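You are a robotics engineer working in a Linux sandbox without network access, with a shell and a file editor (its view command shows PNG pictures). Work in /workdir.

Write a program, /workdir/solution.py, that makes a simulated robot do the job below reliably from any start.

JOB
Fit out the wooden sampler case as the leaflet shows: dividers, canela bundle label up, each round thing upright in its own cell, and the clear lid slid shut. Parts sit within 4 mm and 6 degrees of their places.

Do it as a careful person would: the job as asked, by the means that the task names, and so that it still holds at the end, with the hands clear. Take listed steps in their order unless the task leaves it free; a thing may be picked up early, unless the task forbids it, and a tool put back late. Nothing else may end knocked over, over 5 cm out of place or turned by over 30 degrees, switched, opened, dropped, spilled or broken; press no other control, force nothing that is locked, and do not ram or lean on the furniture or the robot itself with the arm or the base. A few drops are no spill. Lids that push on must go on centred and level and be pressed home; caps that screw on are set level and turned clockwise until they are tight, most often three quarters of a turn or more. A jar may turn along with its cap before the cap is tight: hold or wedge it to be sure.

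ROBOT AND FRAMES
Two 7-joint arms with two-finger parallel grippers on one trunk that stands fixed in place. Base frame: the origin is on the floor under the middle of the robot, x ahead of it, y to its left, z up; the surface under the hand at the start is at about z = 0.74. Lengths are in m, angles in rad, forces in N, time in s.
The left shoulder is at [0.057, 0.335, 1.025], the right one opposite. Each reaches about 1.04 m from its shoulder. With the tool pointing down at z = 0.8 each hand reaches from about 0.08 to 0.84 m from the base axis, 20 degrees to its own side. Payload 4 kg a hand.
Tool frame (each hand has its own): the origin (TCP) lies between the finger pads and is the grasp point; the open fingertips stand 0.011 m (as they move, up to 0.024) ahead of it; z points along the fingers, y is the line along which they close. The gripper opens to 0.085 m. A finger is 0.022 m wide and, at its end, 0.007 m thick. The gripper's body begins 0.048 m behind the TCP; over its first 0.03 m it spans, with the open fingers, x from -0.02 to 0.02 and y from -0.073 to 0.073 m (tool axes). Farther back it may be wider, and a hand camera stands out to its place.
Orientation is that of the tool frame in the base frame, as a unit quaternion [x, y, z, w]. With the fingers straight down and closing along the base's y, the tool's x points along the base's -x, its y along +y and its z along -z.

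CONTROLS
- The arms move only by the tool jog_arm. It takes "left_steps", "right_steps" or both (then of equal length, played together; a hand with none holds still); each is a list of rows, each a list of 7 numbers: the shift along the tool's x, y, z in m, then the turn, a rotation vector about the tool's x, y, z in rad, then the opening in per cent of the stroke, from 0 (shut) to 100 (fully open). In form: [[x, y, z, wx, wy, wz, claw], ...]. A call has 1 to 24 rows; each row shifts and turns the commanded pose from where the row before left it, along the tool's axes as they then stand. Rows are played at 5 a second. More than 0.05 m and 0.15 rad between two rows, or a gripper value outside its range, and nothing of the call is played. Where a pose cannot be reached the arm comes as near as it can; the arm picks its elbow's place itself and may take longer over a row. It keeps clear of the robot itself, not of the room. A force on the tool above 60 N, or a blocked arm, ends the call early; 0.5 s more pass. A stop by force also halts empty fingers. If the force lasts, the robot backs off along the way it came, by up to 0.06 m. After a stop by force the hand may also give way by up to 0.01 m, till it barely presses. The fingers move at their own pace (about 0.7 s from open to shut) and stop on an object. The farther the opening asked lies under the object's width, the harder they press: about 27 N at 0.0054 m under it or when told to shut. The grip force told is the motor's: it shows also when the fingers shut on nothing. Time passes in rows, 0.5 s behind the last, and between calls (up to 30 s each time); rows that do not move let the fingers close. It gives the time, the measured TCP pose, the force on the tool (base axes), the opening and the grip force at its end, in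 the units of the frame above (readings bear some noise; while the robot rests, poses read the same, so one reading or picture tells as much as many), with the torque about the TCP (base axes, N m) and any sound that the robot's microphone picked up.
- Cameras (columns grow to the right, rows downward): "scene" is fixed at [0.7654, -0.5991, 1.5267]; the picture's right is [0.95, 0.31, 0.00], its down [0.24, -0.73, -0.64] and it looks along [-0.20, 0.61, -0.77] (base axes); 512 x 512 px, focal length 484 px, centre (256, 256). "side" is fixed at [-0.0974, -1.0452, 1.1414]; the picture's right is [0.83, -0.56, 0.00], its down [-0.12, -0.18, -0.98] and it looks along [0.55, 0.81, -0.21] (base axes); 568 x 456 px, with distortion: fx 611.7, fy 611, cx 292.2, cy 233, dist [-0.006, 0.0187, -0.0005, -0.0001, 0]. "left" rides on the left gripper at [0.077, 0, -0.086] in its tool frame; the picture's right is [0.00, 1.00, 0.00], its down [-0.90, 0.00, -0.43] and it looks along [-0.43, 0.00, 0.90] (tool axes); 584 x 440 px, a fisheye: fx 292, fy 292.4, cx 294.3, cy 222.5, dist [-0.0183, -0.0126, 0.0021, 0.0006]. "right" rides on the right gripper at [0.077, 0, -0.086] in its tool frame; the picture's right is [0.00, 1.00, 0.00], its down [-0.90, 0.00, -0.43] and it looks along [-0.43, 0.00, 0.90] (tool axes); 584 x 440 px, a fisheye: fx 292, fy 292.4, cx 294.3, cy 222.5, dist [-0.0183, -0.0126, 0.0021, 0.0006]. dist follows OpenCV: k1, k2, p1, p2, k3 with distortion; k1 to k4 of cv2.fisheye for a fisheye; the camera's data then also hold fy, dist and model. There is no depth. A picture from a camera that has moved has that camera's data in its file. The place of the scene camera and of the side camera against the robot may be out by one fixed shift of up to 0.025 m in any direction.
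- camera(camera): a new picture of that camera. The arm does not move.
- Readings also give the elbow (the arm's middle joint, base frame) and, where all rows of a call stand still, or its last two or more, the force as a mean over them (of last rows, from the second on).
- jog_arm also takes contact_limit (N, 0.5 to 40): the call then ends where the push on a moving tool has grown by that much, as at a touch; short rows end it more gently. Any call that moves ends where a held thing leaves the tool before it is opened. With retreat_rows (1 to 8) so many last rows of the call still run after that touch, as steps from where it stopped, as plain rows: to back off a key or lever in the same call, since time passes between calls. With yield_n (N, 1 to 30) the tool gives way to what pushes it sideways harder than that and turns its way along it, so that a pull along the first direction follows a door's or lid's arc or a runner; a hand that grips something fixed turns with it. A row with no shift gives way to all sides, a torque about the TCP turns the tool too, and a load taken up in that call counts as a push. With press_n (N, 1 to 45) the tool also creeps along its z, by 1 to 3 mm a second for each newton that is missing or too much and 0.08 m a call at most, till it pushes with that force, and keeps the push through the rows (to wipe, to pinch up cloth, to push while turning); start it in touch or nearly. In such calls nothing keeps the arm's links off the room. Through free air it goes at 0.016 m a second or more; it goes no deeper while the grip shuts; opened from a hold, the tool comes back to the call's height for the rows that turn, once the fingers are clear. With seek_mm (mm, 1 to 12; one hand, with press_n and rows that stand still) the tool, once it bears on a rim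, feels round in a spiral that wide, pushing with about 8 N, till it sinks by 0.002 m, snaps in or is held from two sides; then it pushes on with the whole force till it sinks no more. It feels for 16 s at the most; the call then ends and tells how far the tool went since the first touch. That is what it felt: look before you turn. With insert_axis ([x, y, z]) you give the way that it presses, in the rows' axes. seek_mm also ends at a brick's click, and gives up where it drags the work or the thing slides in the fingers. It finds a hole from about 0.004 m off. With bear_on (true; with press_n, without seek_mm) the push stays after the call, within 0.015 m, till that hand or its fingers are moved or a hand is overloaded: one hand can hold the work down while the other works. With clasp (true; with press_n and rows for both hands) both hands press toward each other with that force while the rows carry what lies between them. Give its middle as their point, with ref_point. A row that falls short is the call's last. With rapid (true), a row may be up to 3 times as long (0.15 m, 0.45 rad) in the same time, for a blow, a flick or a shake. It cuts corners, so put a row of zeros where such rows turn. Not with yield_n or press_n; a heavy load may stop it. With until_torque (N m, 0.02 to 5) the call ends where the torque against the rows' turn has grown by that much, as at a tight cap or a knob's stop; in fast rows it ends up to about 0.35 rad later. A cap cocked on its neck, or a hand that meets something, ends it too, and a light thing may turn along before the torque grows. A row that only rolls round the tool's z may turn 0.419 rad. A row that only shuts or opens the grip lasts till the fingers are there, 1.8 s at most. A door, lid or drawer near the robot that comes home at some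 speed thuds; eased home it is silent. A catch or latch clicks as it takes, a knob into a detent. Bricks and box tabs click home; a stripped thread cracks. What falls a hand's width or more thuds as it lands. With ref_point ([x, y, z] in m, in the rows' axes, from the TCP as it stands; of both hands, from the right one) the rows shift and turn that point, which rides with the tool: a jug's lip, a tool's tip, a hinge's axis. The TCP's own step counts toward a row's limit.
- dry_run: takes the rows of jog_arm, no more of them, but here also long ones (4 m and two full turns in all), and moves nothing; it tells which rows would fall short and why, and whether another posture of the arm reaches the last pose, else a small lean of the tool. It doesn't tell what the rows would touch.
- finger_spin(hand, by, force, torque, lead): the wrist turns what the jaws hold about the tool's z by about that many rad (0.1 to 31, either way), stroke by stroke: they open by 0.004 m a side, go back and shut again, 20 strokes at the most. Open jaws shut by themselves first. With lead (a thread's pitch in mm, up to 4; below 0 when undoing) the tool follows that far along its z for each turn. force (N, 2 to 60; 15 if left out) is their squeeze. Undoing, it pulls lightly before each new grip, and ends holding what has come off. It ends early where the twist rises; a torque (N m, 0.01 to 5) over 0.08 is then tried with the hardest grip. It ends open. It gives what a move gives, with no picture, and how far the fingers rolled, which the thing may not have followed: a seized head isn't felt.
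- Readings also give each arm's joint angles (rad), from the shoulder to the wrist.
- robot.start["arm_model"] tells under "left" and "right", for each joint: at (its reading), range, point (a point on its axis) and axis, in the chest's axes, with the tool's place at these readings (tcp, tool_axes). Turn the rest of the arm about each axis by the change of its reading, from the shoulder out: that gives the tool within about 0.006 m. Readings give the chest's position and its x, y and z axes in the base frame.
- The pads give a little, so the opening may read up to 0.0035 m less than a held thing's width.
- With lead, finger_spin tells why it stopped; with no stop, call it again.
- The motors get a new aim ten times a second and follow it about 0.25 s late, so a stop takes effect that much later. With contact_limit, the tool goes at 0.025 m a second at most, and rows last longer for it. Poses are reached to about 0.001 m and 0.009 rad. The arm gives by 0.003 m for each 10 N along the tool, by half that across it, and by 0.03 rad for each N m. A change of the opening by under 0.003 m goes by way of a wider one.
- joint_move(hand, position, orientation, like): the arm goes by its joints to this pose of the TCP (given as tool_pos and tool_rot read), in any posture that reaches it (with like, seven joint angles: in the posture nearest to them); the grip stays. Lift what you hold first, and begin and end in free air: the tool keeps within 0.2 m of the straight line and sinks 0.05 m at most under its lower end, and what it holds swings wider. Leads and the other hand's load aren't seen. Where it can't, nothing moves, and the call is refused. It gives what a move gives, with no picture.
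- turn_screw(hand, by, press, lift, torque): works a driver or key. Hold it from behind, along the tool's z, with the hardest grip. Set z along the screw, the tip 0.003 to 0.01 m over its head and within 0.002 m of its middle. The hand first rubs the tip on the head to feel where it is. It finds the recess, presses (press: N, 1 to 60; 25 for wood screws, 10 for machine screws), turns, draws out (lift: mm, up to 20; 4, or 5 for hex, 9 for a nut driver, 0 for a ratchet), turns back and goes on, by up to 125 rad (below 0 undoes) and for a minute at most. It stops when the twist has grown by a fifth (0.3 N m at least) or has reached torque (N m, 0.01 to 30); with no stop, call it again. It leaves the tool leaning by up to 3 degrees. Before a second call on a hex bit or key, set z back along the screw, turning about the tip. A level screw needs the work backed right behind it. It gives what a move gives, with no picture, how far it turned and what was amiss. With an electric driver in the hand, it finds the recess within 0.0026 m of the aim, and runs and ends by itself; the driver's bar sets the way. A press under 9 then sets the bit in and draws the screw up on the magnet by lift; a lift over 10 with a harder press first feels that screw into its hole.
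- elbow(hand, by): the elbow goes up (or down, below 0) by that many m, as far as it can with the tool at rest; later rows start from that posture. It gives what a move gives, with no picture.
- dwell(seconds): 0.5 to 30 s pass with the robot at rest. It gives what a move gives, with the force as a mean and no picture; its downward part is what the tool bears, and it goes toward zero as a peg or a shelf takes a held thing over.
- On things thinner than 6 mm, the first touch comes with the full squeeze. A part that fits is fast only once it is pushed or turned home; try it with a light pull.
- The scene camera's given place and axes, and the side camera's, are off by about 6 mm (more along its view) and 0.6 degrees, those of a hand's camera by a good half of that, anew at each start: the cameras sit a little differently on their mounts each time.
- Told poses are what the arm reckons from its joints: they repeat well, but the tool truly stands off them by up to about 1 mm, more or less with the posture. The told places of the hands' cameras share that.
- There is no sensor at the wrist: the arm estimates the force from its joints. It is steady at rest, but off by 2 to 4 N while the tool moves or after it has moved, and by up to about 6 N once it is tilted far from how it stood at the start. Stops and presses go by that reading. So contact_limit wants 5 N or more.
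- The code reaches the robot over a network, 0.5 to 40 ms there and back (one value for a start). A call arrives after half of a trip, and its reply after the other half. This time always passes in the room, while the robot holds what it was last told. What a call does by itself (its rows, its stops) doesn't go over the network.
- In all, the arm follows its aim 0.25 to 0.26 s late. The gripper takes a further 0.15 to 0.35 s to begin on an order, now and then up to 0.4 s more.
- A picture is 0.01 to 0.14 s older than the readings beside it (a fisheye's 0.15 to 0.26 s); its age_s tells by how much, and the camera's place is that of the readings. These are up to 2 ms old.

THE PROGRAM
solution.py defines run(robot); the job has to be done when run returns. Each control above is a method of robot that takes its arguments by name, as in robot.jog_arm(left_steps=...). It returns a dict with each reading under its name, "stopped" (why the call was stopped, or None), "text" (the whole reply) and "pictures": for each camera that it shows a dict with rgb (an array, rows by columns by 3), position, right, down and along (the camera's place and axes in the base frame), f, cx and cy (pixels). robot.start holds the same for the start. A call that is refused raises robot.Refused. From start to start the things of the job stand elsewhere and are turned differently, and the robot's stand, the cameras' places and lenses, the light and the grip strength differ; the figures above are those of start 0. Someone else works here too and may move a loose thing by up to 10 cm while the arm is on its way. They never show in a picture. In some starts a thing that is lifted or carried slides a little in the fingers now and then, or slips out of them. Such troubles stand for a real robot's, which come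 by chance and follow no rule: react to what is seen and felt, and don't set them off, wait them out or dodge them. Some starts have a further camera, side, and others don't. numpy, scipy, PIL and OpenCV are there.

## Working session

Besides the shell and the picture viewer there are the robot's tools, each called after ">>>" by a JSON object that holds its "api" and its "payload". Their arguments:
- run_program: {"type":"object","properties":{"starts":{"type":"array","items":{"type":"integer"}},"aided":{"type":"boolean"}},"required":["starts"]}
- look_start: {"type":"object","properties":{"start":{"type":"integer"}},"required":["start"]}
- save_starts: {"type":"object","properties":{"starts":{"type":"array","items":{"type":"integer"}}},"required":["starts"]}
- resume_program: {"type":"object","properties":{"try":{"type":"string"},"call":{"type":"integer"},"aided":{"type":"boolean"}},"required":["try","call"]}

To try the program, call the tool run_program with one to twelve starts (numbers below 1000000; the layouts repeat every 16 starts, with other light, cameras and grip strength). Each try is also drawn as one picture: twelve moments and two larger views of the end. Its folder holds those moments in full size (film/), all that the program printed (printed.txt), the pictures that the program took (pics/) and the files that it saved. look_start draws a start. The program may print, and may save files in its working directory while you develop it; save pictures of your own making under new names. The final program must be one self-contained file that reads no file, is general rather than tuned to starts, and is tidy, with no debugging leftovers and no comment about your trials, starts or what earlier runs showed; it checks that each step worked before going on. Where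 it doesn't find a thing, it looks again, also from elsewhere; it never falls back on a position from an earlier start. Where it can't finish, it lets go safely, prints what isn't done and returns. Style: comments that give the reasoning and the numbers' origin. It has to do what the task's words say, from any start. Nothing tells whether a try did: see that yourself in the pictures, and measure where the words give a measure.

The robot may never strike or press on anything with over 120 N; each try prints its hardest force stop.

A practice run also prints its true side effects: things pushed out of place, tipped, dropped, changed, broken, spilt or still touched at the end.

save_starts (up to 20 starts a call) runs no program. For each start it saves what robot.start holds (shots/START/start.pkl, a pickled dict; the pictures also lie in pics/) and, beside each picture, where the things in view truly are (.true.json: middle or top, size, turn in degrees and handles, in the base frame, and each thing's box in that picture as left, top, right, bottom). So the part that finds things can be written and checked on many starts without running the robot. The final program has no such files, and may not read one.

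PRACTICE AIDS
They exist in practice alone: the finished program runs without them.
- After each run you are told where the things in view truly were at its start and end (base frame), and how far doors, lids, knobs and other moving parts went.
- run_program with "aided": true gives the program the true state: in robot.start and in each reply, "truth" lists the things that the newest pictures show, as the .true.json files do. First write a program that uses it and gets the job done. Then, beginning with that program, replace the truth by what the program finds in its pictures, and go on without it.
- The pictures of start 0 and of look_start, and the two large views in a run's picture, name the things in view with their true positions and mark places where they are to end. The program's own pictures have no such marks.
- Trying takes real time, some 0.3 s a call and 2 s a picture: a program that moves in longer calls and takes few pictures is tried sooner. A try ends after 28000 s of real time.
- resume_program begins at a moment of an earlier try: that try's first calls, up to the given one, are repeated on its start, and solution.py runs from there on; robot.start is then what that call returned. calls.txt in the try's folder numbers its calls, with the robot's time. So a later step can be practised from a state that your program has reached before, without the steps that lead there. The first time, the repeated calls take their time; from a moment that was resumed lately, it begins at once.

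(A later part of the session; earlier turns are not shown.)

```bash
cd /workdir; cat src/d_things.py
```

```text
# ---------------------------------------------------------------- the kit
# Sizes (mm) were measured on the parts. The case's frame is that of the leaflet's view from above:
# x to the right, y to the back, z up from the table. The lid comes in over the low front wall.

REACHABLE = (0.15, 1.25, -0.75, 0.8)        # x0, x1, y0, y1: more than the arms can reach
FLOOR, RIB_TOP, LEDGE, RIM = 6 * MM, 27 * MM, 46 * MM, 56 * MM
LID_TRAVEL = 146 * MM                       # from the nose on the ledge, 8 mm short of the lips, to shut


def case_shape():
    prisms = [box(-102, 102, -84, 84, 0, 6), box(-102, 102, 75, 84, 0, 56), box(-102, 102, -84, -75, 0, 46)]
    for s in (-1, 1):       # side wall up to the ledge, the groove's outer cheek, the lip over the groove
        prisms += [box(s * 93, s * 102, -84, 84, 0, 46), box(s * 97.5, s * 102, -84, 84, 0, 56),
                   box(s * 93, s * 102, -63, 84, 50, 56)]
    # Of its inner edges only those of the rim stand out; the groove's and the floor's lie in shade.
    return Shape(prisms, bevel=0.3, trusted=lambda p: (np.abs(p[:, :2]) > (101, 83)).any(1) | (p[:, 2] > 55)
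                 | ((p[:, 2] > 45) & (p[:, 1] < -74)))


CASE = case_shape()


def calibrate(groups, arms):
    """Find how each hand camera really sits, from the open pads and from the case.

    The pads tie the camera to the tool, the case's level rim of known size fixes its lean.
    `groups` are [views, pose]: views between which the case did not move; the poses are mended too.
    """
    def settle(x):
        for arm, mount in zip(arms, x[:12].reshape(2, 6)):
            arm.mount[:] = mount
        return [T @ flat(*step, z=0) for (_, T), step in zip(groups, x[12:].reshape(-1, 3))]

    def misfits(x):
        poses = settle(x)
        # The task puts the cameras about 3.5 mm and 0.35 degrees off.
        return np.concatenate([(o.shift(o.view.tool if k is None else poses[k]) - offset) * weight
                               for o, k, offset, weight in edges]
                              + [x[:12] / np.tile(np.repeat([3 * MM, 0.3 * DEG], 3), 2)])

    x = np.r_[arms[0].mount, arms[1].mount, np.zeros(3 * len(groups))]
    for within in (10, 6, 4, 2.5, 1.5, 1.0)[2 * x.any():]:
        edges = []
        for k, T in enumerate(settle(x)):
            for view in groups[k][0]:
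                for o, key in ((Outline(view, CASE, T, [view.hand], 2 * within + 2, WOOD), k),
                               (Outline(view, OPEN_PADS, view.tool, (), 2 * within + 2, BLACK), None)):
                    if o.count:
                        offset, weight = o.found(within)
                        edges.append((o, key, offset, weight * o.outer))
        x = least_squares(misfits, x, loss='cauchy', f_scale=within / 2, x_scale=MM, max_nfev=6).x
    for group, T in zip(groups, settle(x)):
        group[1] = T


class Hold:
    """How a part is held (mm): its width between the pads, how far the tips reach below its top,
    how far its middle lies toward the camera, and how far off its place it is let go."""

    def __init__(self, width, depth, ahead=0, release=(0, 0, 0)):
        self.width, self.depth, self.ahead = width * MM, depth * MM, ahead * MM
        self.release = pose(np.array(release) * MM)


class Sign:
    """Points on a part (mm) with their normals that tell which way up it lies: the pictures show
    edges there, or else a colour that isn't the part's, to a degree above `least`. Where the
    repeating `pattern` is -1, a point should look plain."""

    def __init__(self, points, normals, edges, least, pattern=1):
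        self.points, self.normals, self.edges, self.least = np.array(points) * MM, np.array(normals), edges, least
        self.pattern = np.resize(pattern, len(points))

    def evidence(self, views, T, colour, covers):
        """Above 0 if the sign is seen where a part at T has it, below 0 if it's missing, 0 if hidden."""
        points, normals = apply(T, self.points), self.normals @ T[:3, :3].T
        total = weight = 0
        for view in views:
            pixels, sight = view.project(points), unit(view.eye - points)
            w = (np.clip(np.sum(sight * normals, 1) - 0.2, 0, 1) ** 2 * view.holds(pixels)
                 * ~hidden(view.eye, points + 3 * MM * sight, [view.hand, *covers], 0))
            image = view.grain[..., 0] if self.edges else 1 - view.owned(colour)
            total, weight = total + np.mean(w * (self.pattern * sample(image, pixels) - self.least)), weight + w.mean()
        return total / (weight + 0.03)


def rings(radii, z):
    return [(*point, z) for radius in radii for point in drum(radius, 0, 0, 16)[0]]


class Thing:
    """Something in the room: `face` is the level patch it is searched by, `look` the edges it is
    fitted by while it stands, `body` the prism it is traced and pinched by once it has fallen."""

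    def __init__(self, name, shape, colour=None, face=None, look=None, place=None, period=np.pi,
                 hold=None, body=None, sign=None):
        self.name, self.shape, self.colour, self.hold, self.sign = name, shape, colour, hold, sign
        self.face = face and Shape([face])
        self.look = look or shape
        self.body = body and Shape([body], step=8, least=1 + bool(period), limbs=True)
        self.place = place and pose((place[0] * MM, place[1] * MM, place[2] * MM), place[3] * DEG * UP)
        self.period = period        # the turn after which it looks the same; 0 for round things
        self.pose = None
        self.lost = False           # if so, its pose only tells where to begin looking
        self.searches = 0           # for it, since a hand last had it
        self.missed_at = None       # its pose before the first of them
        self.fitted = False         # it has been seen in its place in the case

    @property
    def height(self):
        return self.shape.skin[:, 2].max()

    @property
    def centre(self):
        return apply(self.pose, (self.body or self.shape).middle)

    @property
    def upright(self):
        return self.pose[2, 2] > np.cos(1 * DEG)

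    def top(self, offset=0):
        """The point of its surface above its middle, or above a point at an offset from there."""
        inner = self.body.middle + offset
        return apply(self.pose, inner) + self.body.depth(inner, self.pose[2, :3]) * UP

    def distance(self, T):
        """How far any of its points would have to move for it to stand at T."""
        return np.linalg.norm(apply(T, self.shape.skin) - apply(self.pose, self.shape.skin), axis=1).max()

    def turns(self):
        """The turns about its own axis that change nothing."""
        return [pose(turn=a * UP) for a in np.arange(0, 6.28, self.period or 7.5 * DEG)]

    def grips(self, tilt):
        """The tool in the thing's frame; a tilted pad's lower corner keeps to the hold's depth."""
        tips = (-self.hold.ahead, 0, self.height - self.hold.depth + 11 * MM * abs(np.sin(tilt)))
        grip = hand_pose(tips, 0, tilt) @ pose((0, 0, -fingertip(self.hold.width)))
        return [grip, pose(turn=np.pi * UP) @ grip] if self.period > np.pi else [grip]

    def slack(self, shift, turn):
        """The freedoms of a thing that stands on a level surface."""
        return freedoms(x=shift, y=shift, yaw=turn) if self.period else freedoms(x=shift, y=shift)


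def divider(name, length, place, notches=(), ahead=0, drop=0):
    """`notches` are the middles (x, z) of its half laps, which are 6 mm wide and 12 mm deep."""
    board = box(-length / 2, length / 2, -2, 2, 0, 24)
    points = [(x + a, y, z + b) for x, z in notches for a in (-2, 0, 2) for b in (-3, 0, 3) for y in (-2, 2)]
    sign = Sign(points, [(0, y / 2, 0) for _, y, _ in points], edges=True, least=0.5) if notches else None
    # The holder leaves the top 15 mm free for the fingers.
    return Thing(name, Shape([board], bevel=0.3, step=3, least=6), ((0.51, -0.29, -0.45), (0.06, 0.06, 0.5), 0.5),
                 place=place, hold=Hold(4, 13.5, ahead, (0, 0, drop)), body=board, sign=sign)


def pot(name, diameter, height, tint, cell, spread=(0.13, 0.13, 0.45), gloss=0.55, hollow=False):
    prism, depth = drum(diameter / 2, 0, height), 15
    rim = Shape([prism], bevel=0.8, step=2.5, trusted=lambda points: points[:, 2] > 1)
    # The burner has a hollow top; tins and tubs have a bottom of bare metal or card.
    sign = Sign(rings((11, 13), height), UP, True, 0.24) if hollow else Sign(rings((8, 14), 0), -UP, False, 0.45)
    # The cells leave no room for the fingers: the tips stop 1.5 mm above the dividers (30 mm),
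    # and the pot slides down the rest of the way between the pads.
    return Thing(name, Shape([prism], step=6), (tint, spread, gloss), prism, rim, (*cell, 6, 0), period=0,
                 hold=Hold(diameter, depth, release=(0, 0, 31.5 + depth - height - 6)),
                 body=drum(diameter / 2 - 0.3, 0, height, 24), sign=sign)


class Room:
    """What is known of the table and the things on it."""

    def __init__(self):
        self.arms = []
        self.area = np.array(REACHABLE)     # narrowed to the mat once that is seen
        self.walls = Thing('walls', None)
        self.case = Thing('case', CASE, WOOD, box(-102, 102, -84, 84, 0, 50), period=2 * np.pi)
        # The leaflet leans away on a stand; a wedge holds both.
        wedge = Shape([([(-3, 0), (196, 0), (196, 270)], -213, 213)], step=20, axes=np.roll(np.eye(3), 1, 1))
        self.leaflet = Thing('leaflet', wedge, face=box(-210, 210, 0, 50, 0, 1))
        block = box(-40, 40, -70, 70, 0, 17)
        # Its four slots are 36 mm apart and 9 mm deep.
        comb = Shape([box(-40, 40, -70, 70, 0, 8)] + [box(-40, 40, max(y - 15, -70), min(y + 15, 70), 0, 17)
                                                      for y in range(-72, 73, 36)])
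        self.holder = Thing('divider holder', comb, ((0.48, -0.02, -0.8), (0.12, 0.12, 0.45), 0), block)
        bar = box(-87.5, 87.5, -14.5, 14.5, 0, 34)
        # The wrap is folded to a ridge across each end.
        wrapped = Shape([([(-87.5, 17), (-85, 0), (85, 0), (87.5, 17), (85, 34), (-85, 34)], -14.5, 14.5)],
                        bevel=3, axes=np.array([(1., 0, 0), (0, 0, 1), (0, -1, 0)]), limbs=True)
        # Opposite the label, two bare bars show through the wrap, which is pale between them.
        stripes = Sign([(x, y, 0) for x in range(-70, 71, 10) for y in (-10.5, -4, 4, 10.5)],
                       -UP, False, 0.2, (1, -1, -1, 1))
        self.bundle = Thing('canela bundle', Shape([bar]), ((0.29, 0.09, 0), (0.09, 0.07, 0.35), 0), bar, wrapped,
                            place=(0, 58, 6, 0), hold=Hold(29, 21, release=(0, -15, 0.5)), body=bar, sign=stripes)
        # In the order of the leaflet, which is also that of their slots in the holder.
        self.dividers = [divider('plain long divider', 185, (0, 37.2, 6, 0), drop=24.5),
                         divider('slotted long divider', 185, (0, -20.4, 6, 0), [(-31.6, 18), (31.6, 18)]),
                         divider('left short divider', 109, (-31.6, -20, 6, 90), [(0, 6)], ahead=18),
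                         divider('right short divider', 109, (31.6, -20, 6, 90), [(0, 6)], ahead=18)]
        self.pots = [pot('copal tin', 38, 33, (-0.54, 0.34, 0.1), (-63.3, 8.5)),
                     pot('mirra tin', 38, 33, (0.38, -1.05, 0.1), (0, 8.5), spread=(0.11, 0.25, 0.45), gloss=0.65),
                     pot('rosa tin', 38, 33, (0.85, 0.42, -0.25), (63.3, 8.5), spread=(0.13, 0.09, 0.45)),
                     pot('champa tub', 36, 37, (-0.22, -0.17, 0.3), (-63.3, -48.5),
                         spread=(0.08, 0.08, 0.35), gloss=0.1),
                     pot('clay burner', 40, 30, (0.8, -0.28, -0.55), (0, -48.5),
                         spread=(0.09, 0.09, 0.6), gloss=0.1, hollow=True),
                     pot('pino tub', 36, 37, (0.68, 0.75, -0.4), (63.3, -48.5), gloss=0.15)]
        # The clear plate barely shows, so the lid is followed by its handle, which is its origin.
        handle = box(-35, 35, -7.5, 7.5, 2.5, 18.5)
        self.lid = Thing('lid', Shape([handle, box(-96, 96, -7.5, 150.5, 0, 2.5)]),
                         ((0.52, -0.14, -0.3), (0.13, 0.13, 0.55), 0), handle, Shape([handle], bevel=2, step=2),
                         place=(0, -75.5, 46, 0), period=2 * np.pi, hold=Hold(15, 14), body=handle)
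        self.holder.pose = flat(0, 0)       # out of the way, until it is found and takes the dividers along
        for k, part in enumerate(self.dividers):
            part.pose = self.holder.pose @ pose((0, (54 - 36 * k) * MM, 8 * MM))
        self.parts = [self.bundle, *self.dividers, *self.pots, self.lid]
        self.things = [self.walls, self.leaflet, self.case, self.holder, *self.parts]

    def solids(self, *skip):
        return [(t.shape, t.pose) for t in self.things if t.pose is not None and not t.lost and t not in skip]

    def clearance(self, points, *skip):
        """The least distance from the points to any known thing, up to 30 mm."""
        least = 30 * MM
        for shape, T in self.solids(*skip):
            local = apply(inv(T), points)
            near = local[np.linalg.norm(local - shape.middle, axis=1) < shape.radius + least]
            if len(near):
                least = min(least, shape.distance(near).min())
        return least

    def map_table(self, views):
        """The green mat covers the table, and the room's walls rise at its left and far edges."""
        mat = Overhead(views, MAT, 0, REACHABLE)
        green = mat.match > 0.35
        rows, columns = (np.flatnonzero(count > 0.3 * count.max()) for count in (green.sum(1), green.sum(0)))
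        self.area = np.r_[mat.xs[rows[[0, -1]]], mat.ys[columns[[0, -1]]]]
        far, left = self.area[[1, 3]] / MM
        self.walls.shape = Shape([box(0, 1500, left, 1200, 0, 900), box(far, 1500, -1200, 1200, 0, 900)], step=500)
        self.walls.pose = flat(0, 0)

    def find_leaflet(self, views):
        """White paper may be overexposed, so it is known by the mat that it hides behind its bottom edge."""
        plane = Overhead(views, MAT, 0, self.area, [(self.case.shape, self.case.pose)])
        plane.match = plane.seen - plane.match
        # It faces the robot, to be read.
        return plane.sweep(self.leaflet.face, np.arange(-111, -68, 1.5) * DEG, back=20 * MM)[1]

    def refit(self, thing, views, T, twists):
        """(pose, agreement) of a thing near T, whose edges other things may hide."""
        look, colour, skip = thing.look, END_GRAIN if thing is self.lid else thing.colour, ()
        if thing is self.holder:
            # Its dark sides are hard to make out, so it is fitted as one with the dividers in it.
            skip, colour = [part for part in self.inside(thing) if part in self.dividers and not part.lost], None
            boards = [apply(inv(thing.pose) @ part.pose, part.shape.skin) / MM for part in skip]
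            look = Shape([box(-40, 40, -70, 70, 0, 17), *(box(*np.c_[b.min(0), b.max(0)].ravel()) for b in boards)])
        covers = self.solids(thing, self.walls, self.lid, *skip)
        T, agree = fit(views, look, T, twists, colour, covers, thing in self.parts)
        if thing is self.bundle:
            # Its long sides fit as well when it has been moved along them; the mat then shows at one end.
            spine = apply(T, np.linspace((-78, 0, 32), (78, 0, 32), 40) * MM)
            agree *= share(views, MAT, spine, covers) < 0.02
        return T, agree

    def find(self, thing, views, sure=False):
        """Search the table for a thing that stands on it. Returns its pose or None.

        Close views can be `sure`: they show a fallen pot's outline to differ from a standing one's.
        """
        carried = self.inside(thing)
        # What is in the case hides its wood, so it is then known by the mat that it hides.
        filled = thing is self.case and len(carried) > 0
        # A lid in the hand is clear, and hides nothing.
        known = self.solids(thing, self.walls, *carried, *(arm.load for arm in self.arms if arm.load is self.lid))
        plane = Overhead(views, MAT if filled else thing.colour, thing.face.skin[:, 2].max(),
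                         self.area + (-0.05, 0, -0.02, 0), known)
        plane.match = plane.seen - plane.match if filled else plane.match
        score, T = plane.sweep(thing.face, np.arange(0, 180, 6) * DEG if thing.period else [0])
        if score < 0.25:
            return None
        if thing is self.holder:
            # The dividers hide its ends, which puts the search up to half a slot off; they also tell the ends apart.
            T, agree = max((self.refit(thing, views, T @ turn @ pose((0, y * MM, 0)), thing.slack(10 * MM, 7 * DEG))
                            for turn in thing.turns() for y in (0, -15, 15)), key=lambda found: found[1])
            return T if agree > 0.55 else None
        starts, slack = [T], thing.slack(15 * MM, 7 * DEG)
        if thing is self.case:
            # It is nearly square, and deep shade inside it can put the search a quarter turn off.
            starts += [plane.sweep(thing.face, yaw_of(T) + np.radians([84, 90, 96]))[1], *[thing.pose] * filled]
        if thing.pose is not None:
            starts = [nearest(T, thing.pose, thing.period and np.pi) for T in starts]
        if thing is self.case:
            covers = self.solids(thing, self.walls, self.lid, *carried)
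            T, agree = max((fit(views, CASE, T, slack, WOOD, covers) for T in starts), key=lambda found: found[1])
        else:
            T, agree = self.refit(thing, views, starts[0], slack)
        return T if agree > (0.65 if sure else 0.55 if filled else 0.3 if score < 0.5 else 0) else None

    def trace(self, part, views, reach, sure):
        """The pose of a fallen part within reach of where it was last, or None if it isn't seen."""
        # All but the pots are pale brown, as are the floor and the bare table, so only pots are
        # looked for beside the mat; they are also the ones that roll.
        area = self.area + ((0, 0, 0, 0) if part.period else (-0.04, 0.04, -0.2, 0.04))
        area = np.clip(part.centre[[0, 0, 1, 1]] + reach * np.array([-1, 1, -1, 1]),
                       area[[0, 0, 2, 2]], area[[1, 1, 3, 3]])
        alike = [(t.body, t.pose) for t in self.parts if part.period and t.period and t is not part and not t.lost]
        firm = [(t.shape, t.pose) for t in (self.case, self.holder)]
        covers = self.solids(part, self.walls, self.lid)
        score, T = Trace(views, part.body, part.colour, area, self.area, covers, alike, firm).anywhere()
        note('trace', part, part.pose if T is None else T, score)
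        # Where there is none, the best match in close views scores up to 0.45 for a brown thing. A pot's
        # colour is its own, but little of it shows when it stands on its head in a cell.
        least = (0.5 if part.period else 0.22) * (1 if sure else 0.6) * 0.85 ** min(part.searches - 1, 2)
        return T if score > least else None

    def right_way_up(self, part, views, T):
        """Of the poses in which the part fills the same space as at T, the one that its sign bears out."""
        def merit(U):
            # Where the sign can't be seen, upright is the likeliest; a short divider fits its place no other way.
            prior = 1 if part in self.dividers[2:] and self.in_place(part, 8 * MM, U) else 0.01 * U[2, 2]
            # The bundle is 5 mm higher than wide, which its outline seldom gets wrong.
            prior += 0.05 * abs(U[:3, 2] @ T[:3, 2]) * (part is self.bundle)
            return prior + (part.sign.evidence(views, U, part.colour, self.solids(part, self.walls, self.lid))
                            if part.sign else 0)

        middle = pose(part.body.middle)
        rolls = np.arange(0, 360, 90 if part in (self.bundle, self.lid) else 180) * DEG
        return max((T @ middle @ pose(turn=(roll, 0, 0)) @ inv(middle) for roll in rolls), key=merit)

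    def rested(self, part, T):
        """T, set level if it is within 9 degrees and 4 mm of lying flat on the mat or in the case."""
        axes = np.r_[T[:3, :3].T, -T[:3, :3].T]
        upward = axes[axes[:, 2].argmax()] if part.period or abs(T[2, 2]) > 0.7 else unit(UP - T[2, 2] * T[:3, 2])
        middle = pose(apply(T, part.body.middle))
        level = middle @ pose(turn=np.cross(upward, UP)) @ inv(middle) @ T
        foot = apply(level, part.shape.skin)[:, 2].min() - TABLE
        x, y = np.abs(apply(inv(self.case.pose), middle[:3, 3])[:2])
        ground = 0 if x > 102 * MM or y > 84 * MM else FLOOR
        return lifted(level, ground - foot) if upward[2] > np.cos(9 * DEG) and abs(foot - ground) < 4 * MM else T

    def misplacement(self, part, T=None):
        """The part's place as seen from where it is (or from T): a twist in its own frame."""
        T = part.pose if T is None else T
        return twist_of(inv(T) @ nearest(self.case.pose @ part.place, T, part.period))

    def in_place(self, part, shift=3 * MM, T=None):
        """The task allows 4 mm and 6 degrees; the rest is left for the error of the pictures."""
        off = self.misplacement(part, T)
        return np.linalg.norm(off[:3]) < shift and np.linalg.norm(off[3:]) < 4 * DEG

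    def follow(self, thing, views, shift=8 * MM, turn=4 * DEG):
        """(pose, agreement) of a thing that stands about where it is thought to."""
        slack, T = thing.slack(shift, turn), thing.pose
        if thing in self.dividers and self.in_place(thing, 8 * MM) or thing is self.lid and self.in_grooves():
            # It has next to no play lengthwise there, and its ends hardly show against the wood.
            slack, T = slack[1:], T @ pose((self.misplacement(thing)[0], 0, 0))
        T, agree = self.refit(thing, views, T, slack)
        if thing is self.case:
            # The arm's height is out by up to 1 mm, which from close by makes the case seem 2 px too wide.
            T, agree = self.refit(thing, views, T, freedoms(x=2 * MM, y=2 * MM, z=1.5 * MM, yaw=0.5 * DEG))
            T[2, 3] = TABLE
        return T, agree

    def convincing(self, thing):
        """The least agreement at which a thing is believed to stand there."""
        # A part's edges are faint against the case's wood, and so are the case's under the lid.
        if thing in self.inside(self.case) or thing is self.case and self.lid.pose is not None and self.in_grooves():
            return 0.45
        # The holder, when it stands one slot off, still agrees to 0.6.
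        return 0.72 if thing is self.holder else 0.6

    def in_grooves(self):
        """Whether the lid lies on the ledge with its nose under the lips."""
        x, y, z, *turn = self.misplacement(self.lid)
        return (abs(x) < 6 * MM and y < LID_TRAVEL - 8 * MM and -7.5 * MM < z < 12 * MM
                and np.linalg.norm(turn) < 10 * DEG)

    def inside(self, thing):
        """The parts that stand in the case or in the holder."""
        if thing.pose is None or thing not in (self.case, self.holder):
            return []
        bounds = thing.shape.skin.max(0)[:2]
        return [p for p in self.parts if p.pose is not None and all(p is not arm.load for arm in self.arms)
                and np.all(np.abs(apply(inv(thing.pose), p.pose[:3, 3])[:2]) < bounds)]

    def put(self, thing, T):
        """Note a thing's pose; what stands in it goes along."""
        for part in self.inside(thing):
            part.pose = T @ inv(thing.pose) @ part.pose
        thing.pose = T

    def plate_contrast(self, views, T):
        """How much greyer the mat is just inside than just outside the rim of a lid plate at T."""
        along = np.linspace(0.1, 0.9, 30)[:, None]
        corners = np.array([(-96, -7.5, 2), (-96, 150.5, 2), (96, 150.5, 2), (96, -7.5, 2)]) * MM
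        steps = []
        for view, (a, b) in itertools.product(views, zip(corners, corners[1:])):
            inward = unit(np.cross(b - a, UP))
            pixels = view.project(apply(T, np.array([a + along * (b - a) + k * MM * inward for k in (3, 5, -3, -5)])))
            tint = sample(view.tint, pixels) @ np.float32([0.7, 0.5, 0.3])
            clear = sample(view.free(self.solids(self.lid, self.walls)), pixels).min(0) > 0.9
            steps += list((tint[:2].mean(0) - tint[2:].mean(0))[clear])
        return np.mean(np.clip(steps, -0.1, 0.1)) if len(steps) > 20 else 0.0

    def face_lid(self, views, T):
        """The handle looks the same from both sides; the plate decides, which can't lie in the table or the case."""
        def merit(T):
            skin = apply(T, self.lid.shape.skin)
            sunk = max(TABLE - skin[:, 2].min(), -CASE.distance(apply(inv(self.case.pose), skin)).min())
            return self.plate_contrast(views, T) - 0.5 * max(0, sunk - 8 * MM)

        return max((T @ pose(turn=a * UP) for a in (0, np.pi)), key=merit)


def nearest(T, other, period):
    """T, turned about its own axis by whole periods (freely if 0) to come closest to the other."""
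    turn = yaw_of(inv(T) @ other)
    return T @ pose(turn=(turn - wrap(turn, period) if period else turn) * UP)
```

```bash
cd /workdir; for s in 220 223; do ls runs/032_start$s/pics | grep png | tail -22 | tr '\n' ' '; echo; done; cat /tmp/mm.py; cat dev/replay.py | head -60; head -5 runs/032_start220/calls.txt | cut -c1-300
```

```text
263_left.png 268_left.png 272_left.png 276_right.png 280_right.png 283_right.png 285_right.png 289_right.png 292_right.png 296_right.png 303_right.png 309_right.png 318_right.png 321_right.png 326_right.png 329_right.png 333_right.png 337_right.png 344_right.png 346_right.png 348_right.png 353_right.png 
266_left.png 273_left.png 278_left.png 280_left.png 285_left.png 288_left.png 293_left.png 297_left.png 299_left.png 304_left.png 312_left.png 318_left.png 328_left.png 331_right.png 335_right.png 338_right.png 341_right.png 345_right.png 349_right.png 352_right.png 354_right.png 359_right.png 
import sys; sys.path.insert(0,'/workdir/dev')
from logs import *
ims=[]
for a in sys.argv[1:]:
    run,ns=a.split(':'); V={v.n:v for v in views(log(run),False)}
    for n in map(int,ns.split(',')):
        v=V[min(V,key=lambda k:abs(k-n))]; im=bgr(v)[:330,60:520].copy(); cv2.putText(im,run[9:]+' '+str(v.n),(4,20),0,.6,(0,255,255),2); ims.append(im)
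tile(ims,min(3,len(ims)) if len(ims)!=4 else 2)
"""Feeds a logged try's replies to the code that ran it (or to the present source)."""
from logs import *
class End(BaseException): pass
class Replay:
    class Refused(Exception): pass
    def __init__(s,L,until=10**9): s.L=L; s.start=L[0][2]; s.log=L[:1]; s.until=until; s.t=0
    def __getattr__(s,name):
        def call(**kw):
            i=len(s.log)
            if i>=len(s.L) or i>s.until: raise End('end of log')
            if s.L[i][0]!=name: raise End(f'diverged at {i}: {name} vs {s.L[i][0]}')
            s.log.append(s.L[i]); return s.L[i][2]
        return call
def replay(run,until=10**9,hook=None,current=False):
    import os
    d=glob.glob(f'/workdir/runs/{run}*')[0]; os.chdir('/tmp')
    if current: g=lib('/workdir/dev/notes.py'); g['_run']=g['run']
    else: g={'__name__':'sol'}; exec(compile(open(d+'/solution.py').read(),d+'/solution.py','exec'),g)
    g['REC']=r=Replay(log(d),until)
    if hook: hook(g)
    try: g['_run'](r)
    except End as e: print(e)
    except g["Setback"] as e: print("Setback",e)
    return g
1 0.1 s camera
2 0.2 s camera
3 4.0 s jog_arm
4 4.7 s jog_arm
5 5.9 s joint_move
```

```bash
cd /workdir; cat > /tmp/tl.py <<'E'
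import sys,cv2,numpy as np,glob
run=sys.argv[1]; ims=[]
for n in sys.argv[2].split(','):
    f=glob.glob(f'/workdir/runs/{run}/pics/{int(n):03d}_*.png')[0]
    im=cv2.imread(f)[:330,60:520].copy(); cv2.putText(im,f.split('/')[-1],(4,20),0,.6,(0,255,255),2); ims.append(im)
while len(ims)%3: ims.append(ims[0]*0)
cv2.imwrite('/tmp/m.png',np.vstack([np.hstack(ims[i:i+3]) for i in range(0,len(ims),3)]))
E
ls runs/032_start220/pics | grep png | tail -36 | tr '\n' ' '; python3 /tmp/tl.py 032_start220 247,251,255,263,268,272,289,292,296,303,333,353 2>&1 | tail -1
```

```text
207_left.png 216_left.png 218_left.png 223_left.png 227_left.png 231_left.png 235_left.png 238_left.png 242_left.png 245_left.png 247_left.png 254_left.png 256_left.png 260_left.png 263_left.png 268_left.png 272_left.png 276_right.png 280_right.png 283_right.png 285_right.png 289_right.png 292_right.png 296_right.png 303_right.png 309_right.png 318_right.png 321_right.png 326_right.png 329_right.png 333_right.png 337_right.png 344_right.png 346_right.png 348_right.png 353_right.png IndexError: list index out of range
```

```bash
cd /workdir; python3 /tmp/tl.py 032_start220 242,245,247,254,256,260,263,268,272,292,296,353
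```

```text
(no output)
```

View /tmp/m.png

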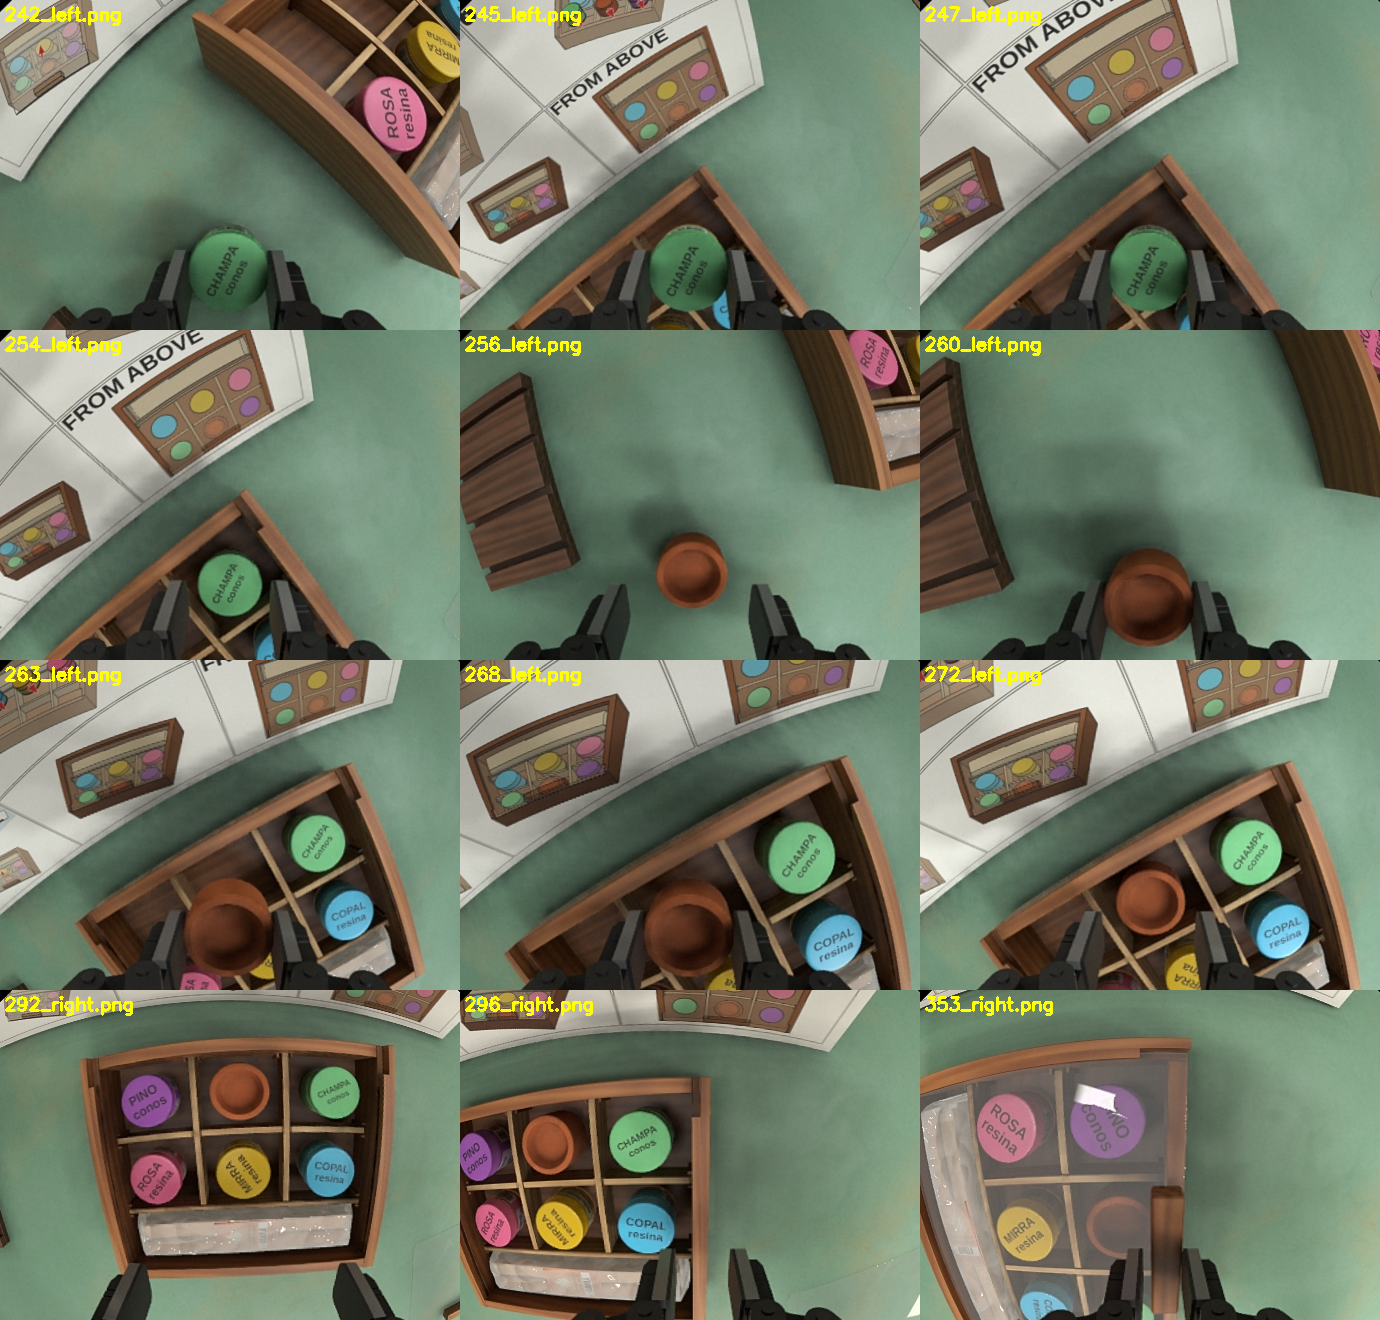

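```bash
cd /workdir; python3 /tmp/tl.py 032_start220 292,296,303,309,318,326; sed -n 255,316p runs/032_start220/calls.txt | tr '\n' ';'; cat dev/notes.py; sed -n 1,80p dev/logs.py
```

```text
255 438.1 s jog_arm;256 439.0 s jog_arm;257 439.0 s camera;258 441.1 s jog_arm;259 443.0 s jog_arm;260 444.1 s jog_arm;261 446.2 s jog_arm;262 447.3 s jog_arm;263 449.4 s jog_arm;264 449.5 s camera;265 453.6 s jog_arm;266 454.4 s jog_arm;267 456.0 s joint_move;268 456.9 s jog_arm;269 457.0 s camera;270 459.0 s jog_arm;271 460.9 s jog_arm;272 462.2 s jog_arm;273 467.6 s jog_arm;274 472.9 s jog_arm;275 476.0 s jog_arm;276 477.1 s jog_arm;277 479.3 s jog_arm;278 479.3 s camera;279 483.4 s jog_arm;280 483.4 s camera;281 485.2 s jog_arm;282 486.4 s jog_arm;283 488.5 s jog_arm;284 489.6 s jog_arm;285 489.6 s camera;286 491.0 s jog_arm;287 495.2 s jog_arm;288 495.2 s camera;289 496.5 s jog_arm;290 497.6 s jog_arm;291 500.1 s jog_arm;292 500.1 s camera;293 502.1 s jog_arm;294 504.1 s jog_arm;295 506.4 s jog_arm;296 506.4 s camera;297 508.0 s jog_arm;298 509.5 s jog_arm;299 510.8 s jog_arm;300 512.3 s jog_arm;301 514.9 s jog_arm;302 514.9 s camera;303 517.6 s jog_arm;304 517.7 s camera;305 520.3 s jog_arm;306 520.4 s camera;307 521.8 s jog_arm;308 525.7 s jog_arm;309 526.4 s jog_arm;310 528.2 s jog_arm;311 528.2 s camera;312 530.7 s jog_arm;313 531.8 s jog_arm;314 535.7 s jog_arm;315 536.8 s jog_arm;316 541.0 s jog_arm;NAMES={'case':'wooden sampler case','canela bundle':'canela bar bundle','copal tin':'copal resin tin','mirra tin':'mirra resin tin','rosa tin':'rosa resin tin','champa tub':'champa cone tub','pino tub':'pino cone tub','clay burner':'clay cone burner','lid':'clear sliding lid','left short divider':'short divider','right short divider':'short divider'}
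NOTES=[]
_init=Job.__init__
def _keep(s,robot):
    global JOB
    JOB=s; _init(s,robot)
Job.__init__=_keep
def jot(line):
    NOTES.append(line); open('notes.txt','a').write(line+'\n')
def truth_now():
    tr=[x for x in REC.log if x[2].get('truth')]
    return tr[-1][2]['truth'] if tr else []
def note(what,thing,T,value):
    d=twist_of(inv(thing.pose)@T)*[1e3,1e3,1e3,1/DEG,1/DEG,1/DEG]
    line='%3d %-8s %-12s %.3f d[%s]'%(len(REC.log)-1,what,thing.name[:12],value,' '.join('%5.1f'%x for x in d))
    ts=[t for t in truth_now() if t['name']==NAMES.get(thing.name,thing.name)]
    if ts and what not in('bed','pushed','felt'):
        c=apply(T,thing.shape.middle); t=min(ts,key=lambda t:np.linalg.norm(t['centre']-c))
        e=(c-t['centre'])@T[:3,:3]*1e3; line+=' err[%5.1f %5.1f %5.1f] yaw %4.0f tilt %s/%.0f'%(*e,wrap(yaw_of(T)/DEG-t['yaw'],90),t['tilt'],np.arccos(np.clip(T[2,2],-1,1))/DEG)
    jot(line)
    if what=='located': print(' ',line[:26],line[line.find('err'):] if ts else 'tilt %.0f'%(np.arccos(np.clip(T[2,2],-1,1))/DEG))
_sb=Setback.__init__
def _sbi(s,m,lost=None): jot('%3d SETBACK %s'%(len(REC.log)-1,m)); _sb(s,m,lost)
Setback.__init__=_sbi
_advance=Job.advance
def advance(s,part):
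    _advance(s,part)
    if not part.fitted: return
    tr=truth_now()
    cs=[t for t in tr if t['name']==NAMES['case']]; ts=[t for t in tr if t['name']==NAMES.get(part.name,part.name)]
    if cs and ts:
        C=s.room.case.pose.copy(); C[:2,3]=cs[0]['centre'][:2]; want=apply(part.place,part.shape.middle)
        e,t=min(((apply(inv(C),t['centre'])-want,t) for t in ts),key=lambda x:np.linalg.norm(x[0]))
        line='    == %-12s off %s tilt %s t %.0f'%(part.name[:12],np.round(e*1e3,1),t['tilt'],REC.t)
        jot(line)
        if np.abs(e).max()>.003 or t['tilt']>3: print(line)
Job.advance=advance
import sys,glob,pickle
sys.path.insert(0,'/workdir/dev')
import numpy as np, cv2
from fake import lib
from scipy.spatial.transform import Rotation as Rot
np.set_printoptions(precision=3,suppress=True,linewidth=170)
G=lib(); globals().update({k:v for k,v in G.items() if not k.startswith('__')})
def log(d):
    L=pickle.load(open((d if '/' in d else glob.glob(f'/workdir/runs/{d}*')[0])+'/log.pkl','rb'))
    for _,_,out in L:
        for p in out.get('pictures',{}).values():
            if p['rgb'].ndim<3: p['rgb']=cv2.imdecode(p['rgb'],1)
    return L
class A0:
    def __init__(s): s.mount=np.zeros(6)
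ARMS={'right':A0(),'left':A0()}
def views(L,start=True):
    """[(call number, side, View)] with .truth and .opening"""
    out=[]; st=None
    for a in ARMS.values(): a.mount=np.zeros(6)
    for i,(n,kw,r) in enumerate(L):
        if 'left_tool_pos' in r: st=r
        for h,p in r.get('pictures',{}).items():
            if h in('left','right') and (start or i):
                v=View(p,pose(st[h+'_tool_pos'],Rot.from_quat(st[h+'_tool_rot']).as_rotvec()),ARMS[h].mount,fingers(st[h+'_opening']+MM)); v.opening=st[h+'_opening']; v.truth=r.get('truth'); v.side=h; v.n=i
                out.append(v)
    return out
def truths(L):
    T={}
    for n,kw,r in L:
        k=0
        for t in r.get('truth') or []:
            T.setdefault(t['name'],[]).append(t)
    return T
def bgr(v,g=0.7): return np.clip(255*(v.rgb[...,::-1]/255)**g,0,255).astype(np.uint8)
def dots(im,v,shape,T,scale=1,col=(255,0,255),covers=()):
    o=Outline(v,shape,T,covers)
    for p in o.pixels: cv2.circle(im,tuple(np.int32(((p+.5)*scale-.5)*16)),10,col,-1,cv2.LINE_AA,4)
def tile(ims,cols,f='/tmp/m.png',scale=1):
    h=max(i.shape[0] for i in ims); w=max(i.shape[1] for i in ims)
    ims=[cv2.copyMakeBorder(i,0,h-i.shape[0],0,w-i.shape[1],0) for i in ims]; ims+=[ims[0]*0]*(-len(ims)%cols)
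    im=np.vstack([np.hstack(ims[k:k+cols]) for k in range(0,len(ims),cols)])
    cv2.imwrite(f,cv2.resize(im,None,fx=scale,fy=scale,interpolation=cv2.INTER_AREA) if scale!=1 else im)
```

View /tmp/m.png

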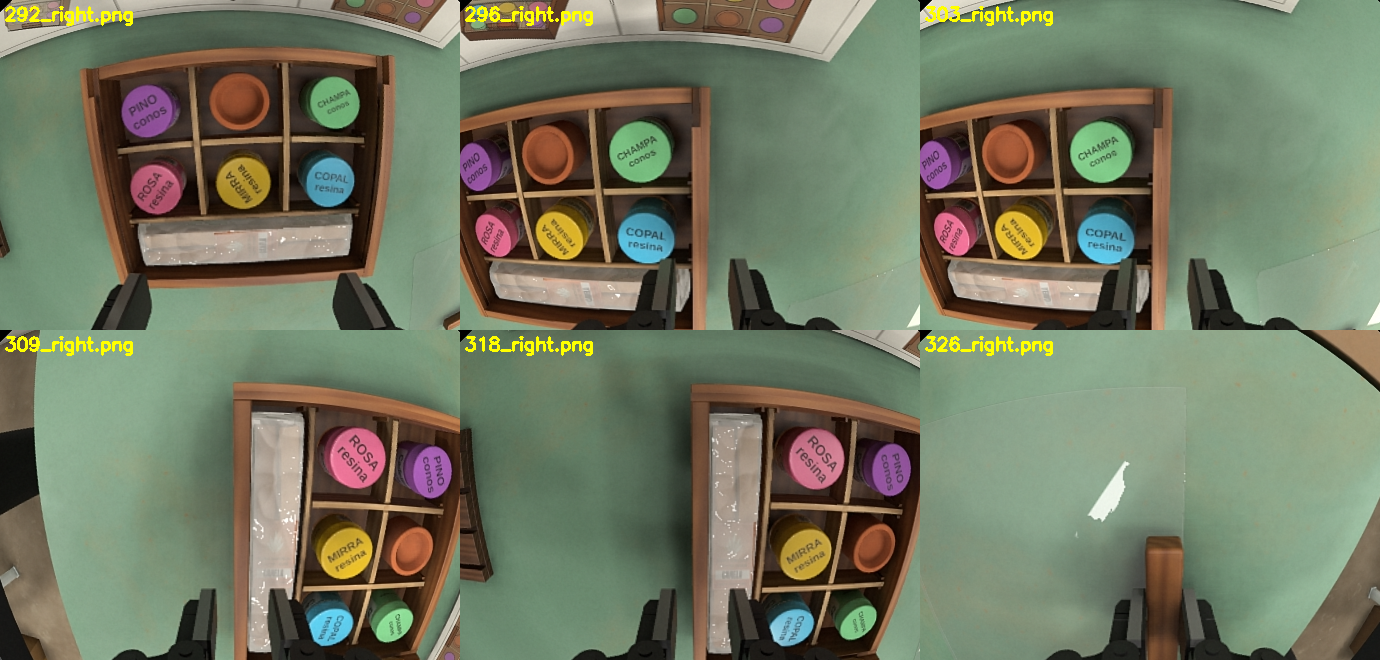

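```bash
cd /workdir; sed -n 1,110p src/b_camera.py; cat runs/032_start220/pics/309_right.json; grep -n "def look" -A22 src/c_arm.py
```

```text
# ---------------------------------------------------------------- pictures

# The hand camera in the tool frame, from the task: its axes are right, down and along.
CAMERA = np.eye(4)
CAMERA[:3] = np.c_[(0, 1, 0), (-0.9021, 0, -0.4315), (-0.4315, 0, 0.9021), (0.077, 0, -0.086)]
MAT_HUE = np.array([-0.19, -0.19])      # log(R/G) and log(B/G) of the green mat in white light
# A colour is (tint, spread, gloss). The tint is log(R/G), log(B/G) and log(G) less those of the mat,
# as measured on the things themselves; gloss is how far toward white a highlight may pale it.
GREY = np.float32([0.21, 0.12, 0.3])
MAT = ((0, 0, -0.2), (0.1, 0.09, 0.9), 0)
WOOD = ((0.73, -0.36, -1.1), (0.14, 0.16, 0.7), 0.45)
END_GRAIN = ((0.6, -0.22, -0.6), (0.13, 0.15, 0.7), 0.4)      # takes in the dark ends of the lid's handle
BLACK = ((0.1, 0.1, -1.9), (0.6, 0.6, 0.7), 0)


class View:
    """One fisheye picture of a hand camera, with the way from the base frame into it."""

    def __init__(self, picture, tool, mount, gripper):
        self.tool, self.hand = tool, (gripper, tool)
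        self.mount = mount          # shared with the arm, so a calibration reaches older views too
        self.matches = {}
        self.focal = np.array([picture['f'], picture['fy']])
        self.centre = np.array([picture['cx'], picture['cy']])
        self.dist = picture['dist']
        self.rgb = np.asarray(picture['rgb'], np.float32)
        # Colours are taken against the mat in the same picture, which cancels cast and exposure.
        log = np.log(cv2.GaussianBlur(self.rgb, (0, 0), 0.7) + 4)
        tint = np.dstack([log[..., 0] - log[..., 1], log[..., 2] - log[..., 1], log[..., 1]])
        some = tint[::3, ::3].reshape(-1, 3)
        some = some[some[:, 2] > np.log(45)]
        mat = np.r_[MAT_HUE, np.log(150)]
        for reach in (0.16, 0.12, 0.08):
            near = some[np.linalg.norm(some[:, :2] - mat[:2], axis=1) < reach]
            if len(near) > 50:
                mat = np.median(near, 0)
        self.tint = (tint - mat).astype(np.float32)
        self.gain = 150 / np.exp(mat[2])

    @property
    def pose(self):
        return self.tool @ CAMERA @ nudge(self.mount)

    @property
    def eye(self):
        return self.pose[:3, 3]

    @property
    def pixels(self):
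        return np.indices(self.rgb.shape[:2])[::-1].transpose(1, 2, 0)

    def bend(self, angle):
        k, square = self.dist, angle * angle
        return 1 + square * (k[0] + square * (k[1] + square * (k[2] + square * k[3])))

    def project(self, points):
        local = apply(inv(self.pose), points)
        side = np.maximum(np.hypot(local[..., 0], local[..., 1]), 1e-9)
        angle = np.minimum(np.arctan2(side, local[..., 2]), 1.5)
        return local[..., :2] * (angle * self.bend(angle) / side)[..., None] * self.focal + self.centre

    def rays(self, pixels):
        q = (pixels - self.centre) / self.focal
        angle = bent = np.maximum(np.linalg.norm(q, axis=-1, keepdims=True), 1e-9)
        for _ in range(6):
            angle = bent / self.bend(angle)
        return np.concatenate([q * np.sin(angle) / bent, np.cos(angle)], -1) @ self.pose[:3, :3].T

    def on_plane(self, rays, z):
        return self.eye + rays * (z - self.eye[2]) / np.minimum(rays[..., 2:], -1e-3)

    def depth(self, rays, solids):
        """How far it is along each ray to the first of the solids, up to 2 m."""
        depth = np.full(rays.shape[:-1], 2, np.float32)
        for shape, T in solids:
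            toward = apply(T, shape.middle) - self.eye
            near = rays @ toward > np.sqrt(max(toward @ toward - shape.radius ** 2, 0))
            depth[near] = np.minimum(depth[near], shape.entry(apply(inv(T), self.eye), rays[near] @ T[:3, :3]))
        return depth

    def holds(self, pixels, border=4):
        """Whether pixels lie in the picture and inside the lens's image circle."""
        size = np.array(self.rgb.shape[1::-1])
        return (np.all((pixels > border) & (pixels < size - 1 - border), -1)
                & (np.linalg.norm(pixels - self.centre, axis=-1) < size[0] / 2 - border))

    def likeness(self, colour):
        """Per pixel, 0 to 1, how well it matches a colour."""
        if colour not in self.matches:
            tint, spread, gloss = np.float32(colour[0]), np.float32(colour[1]), colour[2]
            off, paler = (self.tint - tint) / spread, (GREY - tint) / spread
            off -= np.clip(off @ paler / (paler @ paler + 1e-6), 0, gloss)[..., None] * paler
            self.matches[colour] = np.exp(-0.5 * np.sum(off * off, -1))
        return self.matches[colour]

    def owned(self, colour):
        """Per pixel, 0 to 1, whether it may belong to a thing of this colour, lit or in shade."""
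        return np.minimum(2 * self.likeness((colour[0], (*colour[1][:2], 0.7), colour[2])), 1)

    def grain(self):
        """Per pixel: how much of an edge it is (0 to 1), and that times cos and sin of twice its direction."""
        smooth = cv2.GaussianBlur(np.log(self.rgb + 12), (0, 0), 0.8)
        gx, gy = (cv2.Sobel(smooth, -1, *order) / 8 for order in ((1, 0), (0, 1)))
        xx, yy, xy = (np.sum(a * b, 2) for a, b in ((gx, gx), (gy, gy), (gx, gy)))
        slope = np.sqrt(xx + yy + 1e-9)
        return np.dstack([xx + yy, yy - xx, -2 * xy]) / (slope * (slope + 0.08))[..., None]

{"position": [0.4927, 0.0568, 0.9404], "right": [0.9991, 0.0438, -0.0033], "down": [0.0409, -0.9009, 0.4322], "along": [0.0159, -0.4319, -0.9019], "f": 292.0, "cx": 294.3, "cy": 222.5, "fy": 292.4, "dist": [-0.0183, -0.0126, 0.0021, 0.0006], "model": "fisheye", "age_s": 0.195}198:    def look(self):
199-        """A picture, placed by the arm's own reading, which all moves refer to as well."""
200-        picture = self.robot.camera(camera=self.side)['pictures'][self.side]
201-        return View(picture, self.tool, self.mount, fingers(self.opening + 1 * MM))
202-
203-    def lack(self, goal):
204-        """Shift and turn, in base axes, from the measured pose to the goal."""
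205-        return np.r_[goal[:3, 3] - self.tool[:3, 3], turn_of(goal @ inv(self.tool))]
206-
207-    def onward(self, change):
208-        """The commanded pose, shifted and turned in base axes."""
209-        T = pose(turn=change[3:]) @ self.aim
210-        T[:3, 3] = self.aim[:3, 3] + change[:3]
211-        return T
212-
213-    def settle(self, goal, pace=0.3):
214-        """Come as close to a goal as the arm's steps allow, going by the reading."""
215-        for _ in range(4):
216-            lack = self.lack(goal)
217-            lack[np.abs(lack) < 0.62 * STEP] = 0
218-            if not lack.any():
219-                break
220-            self.move(self.onward(lack), rest=2, pace=pace)
```

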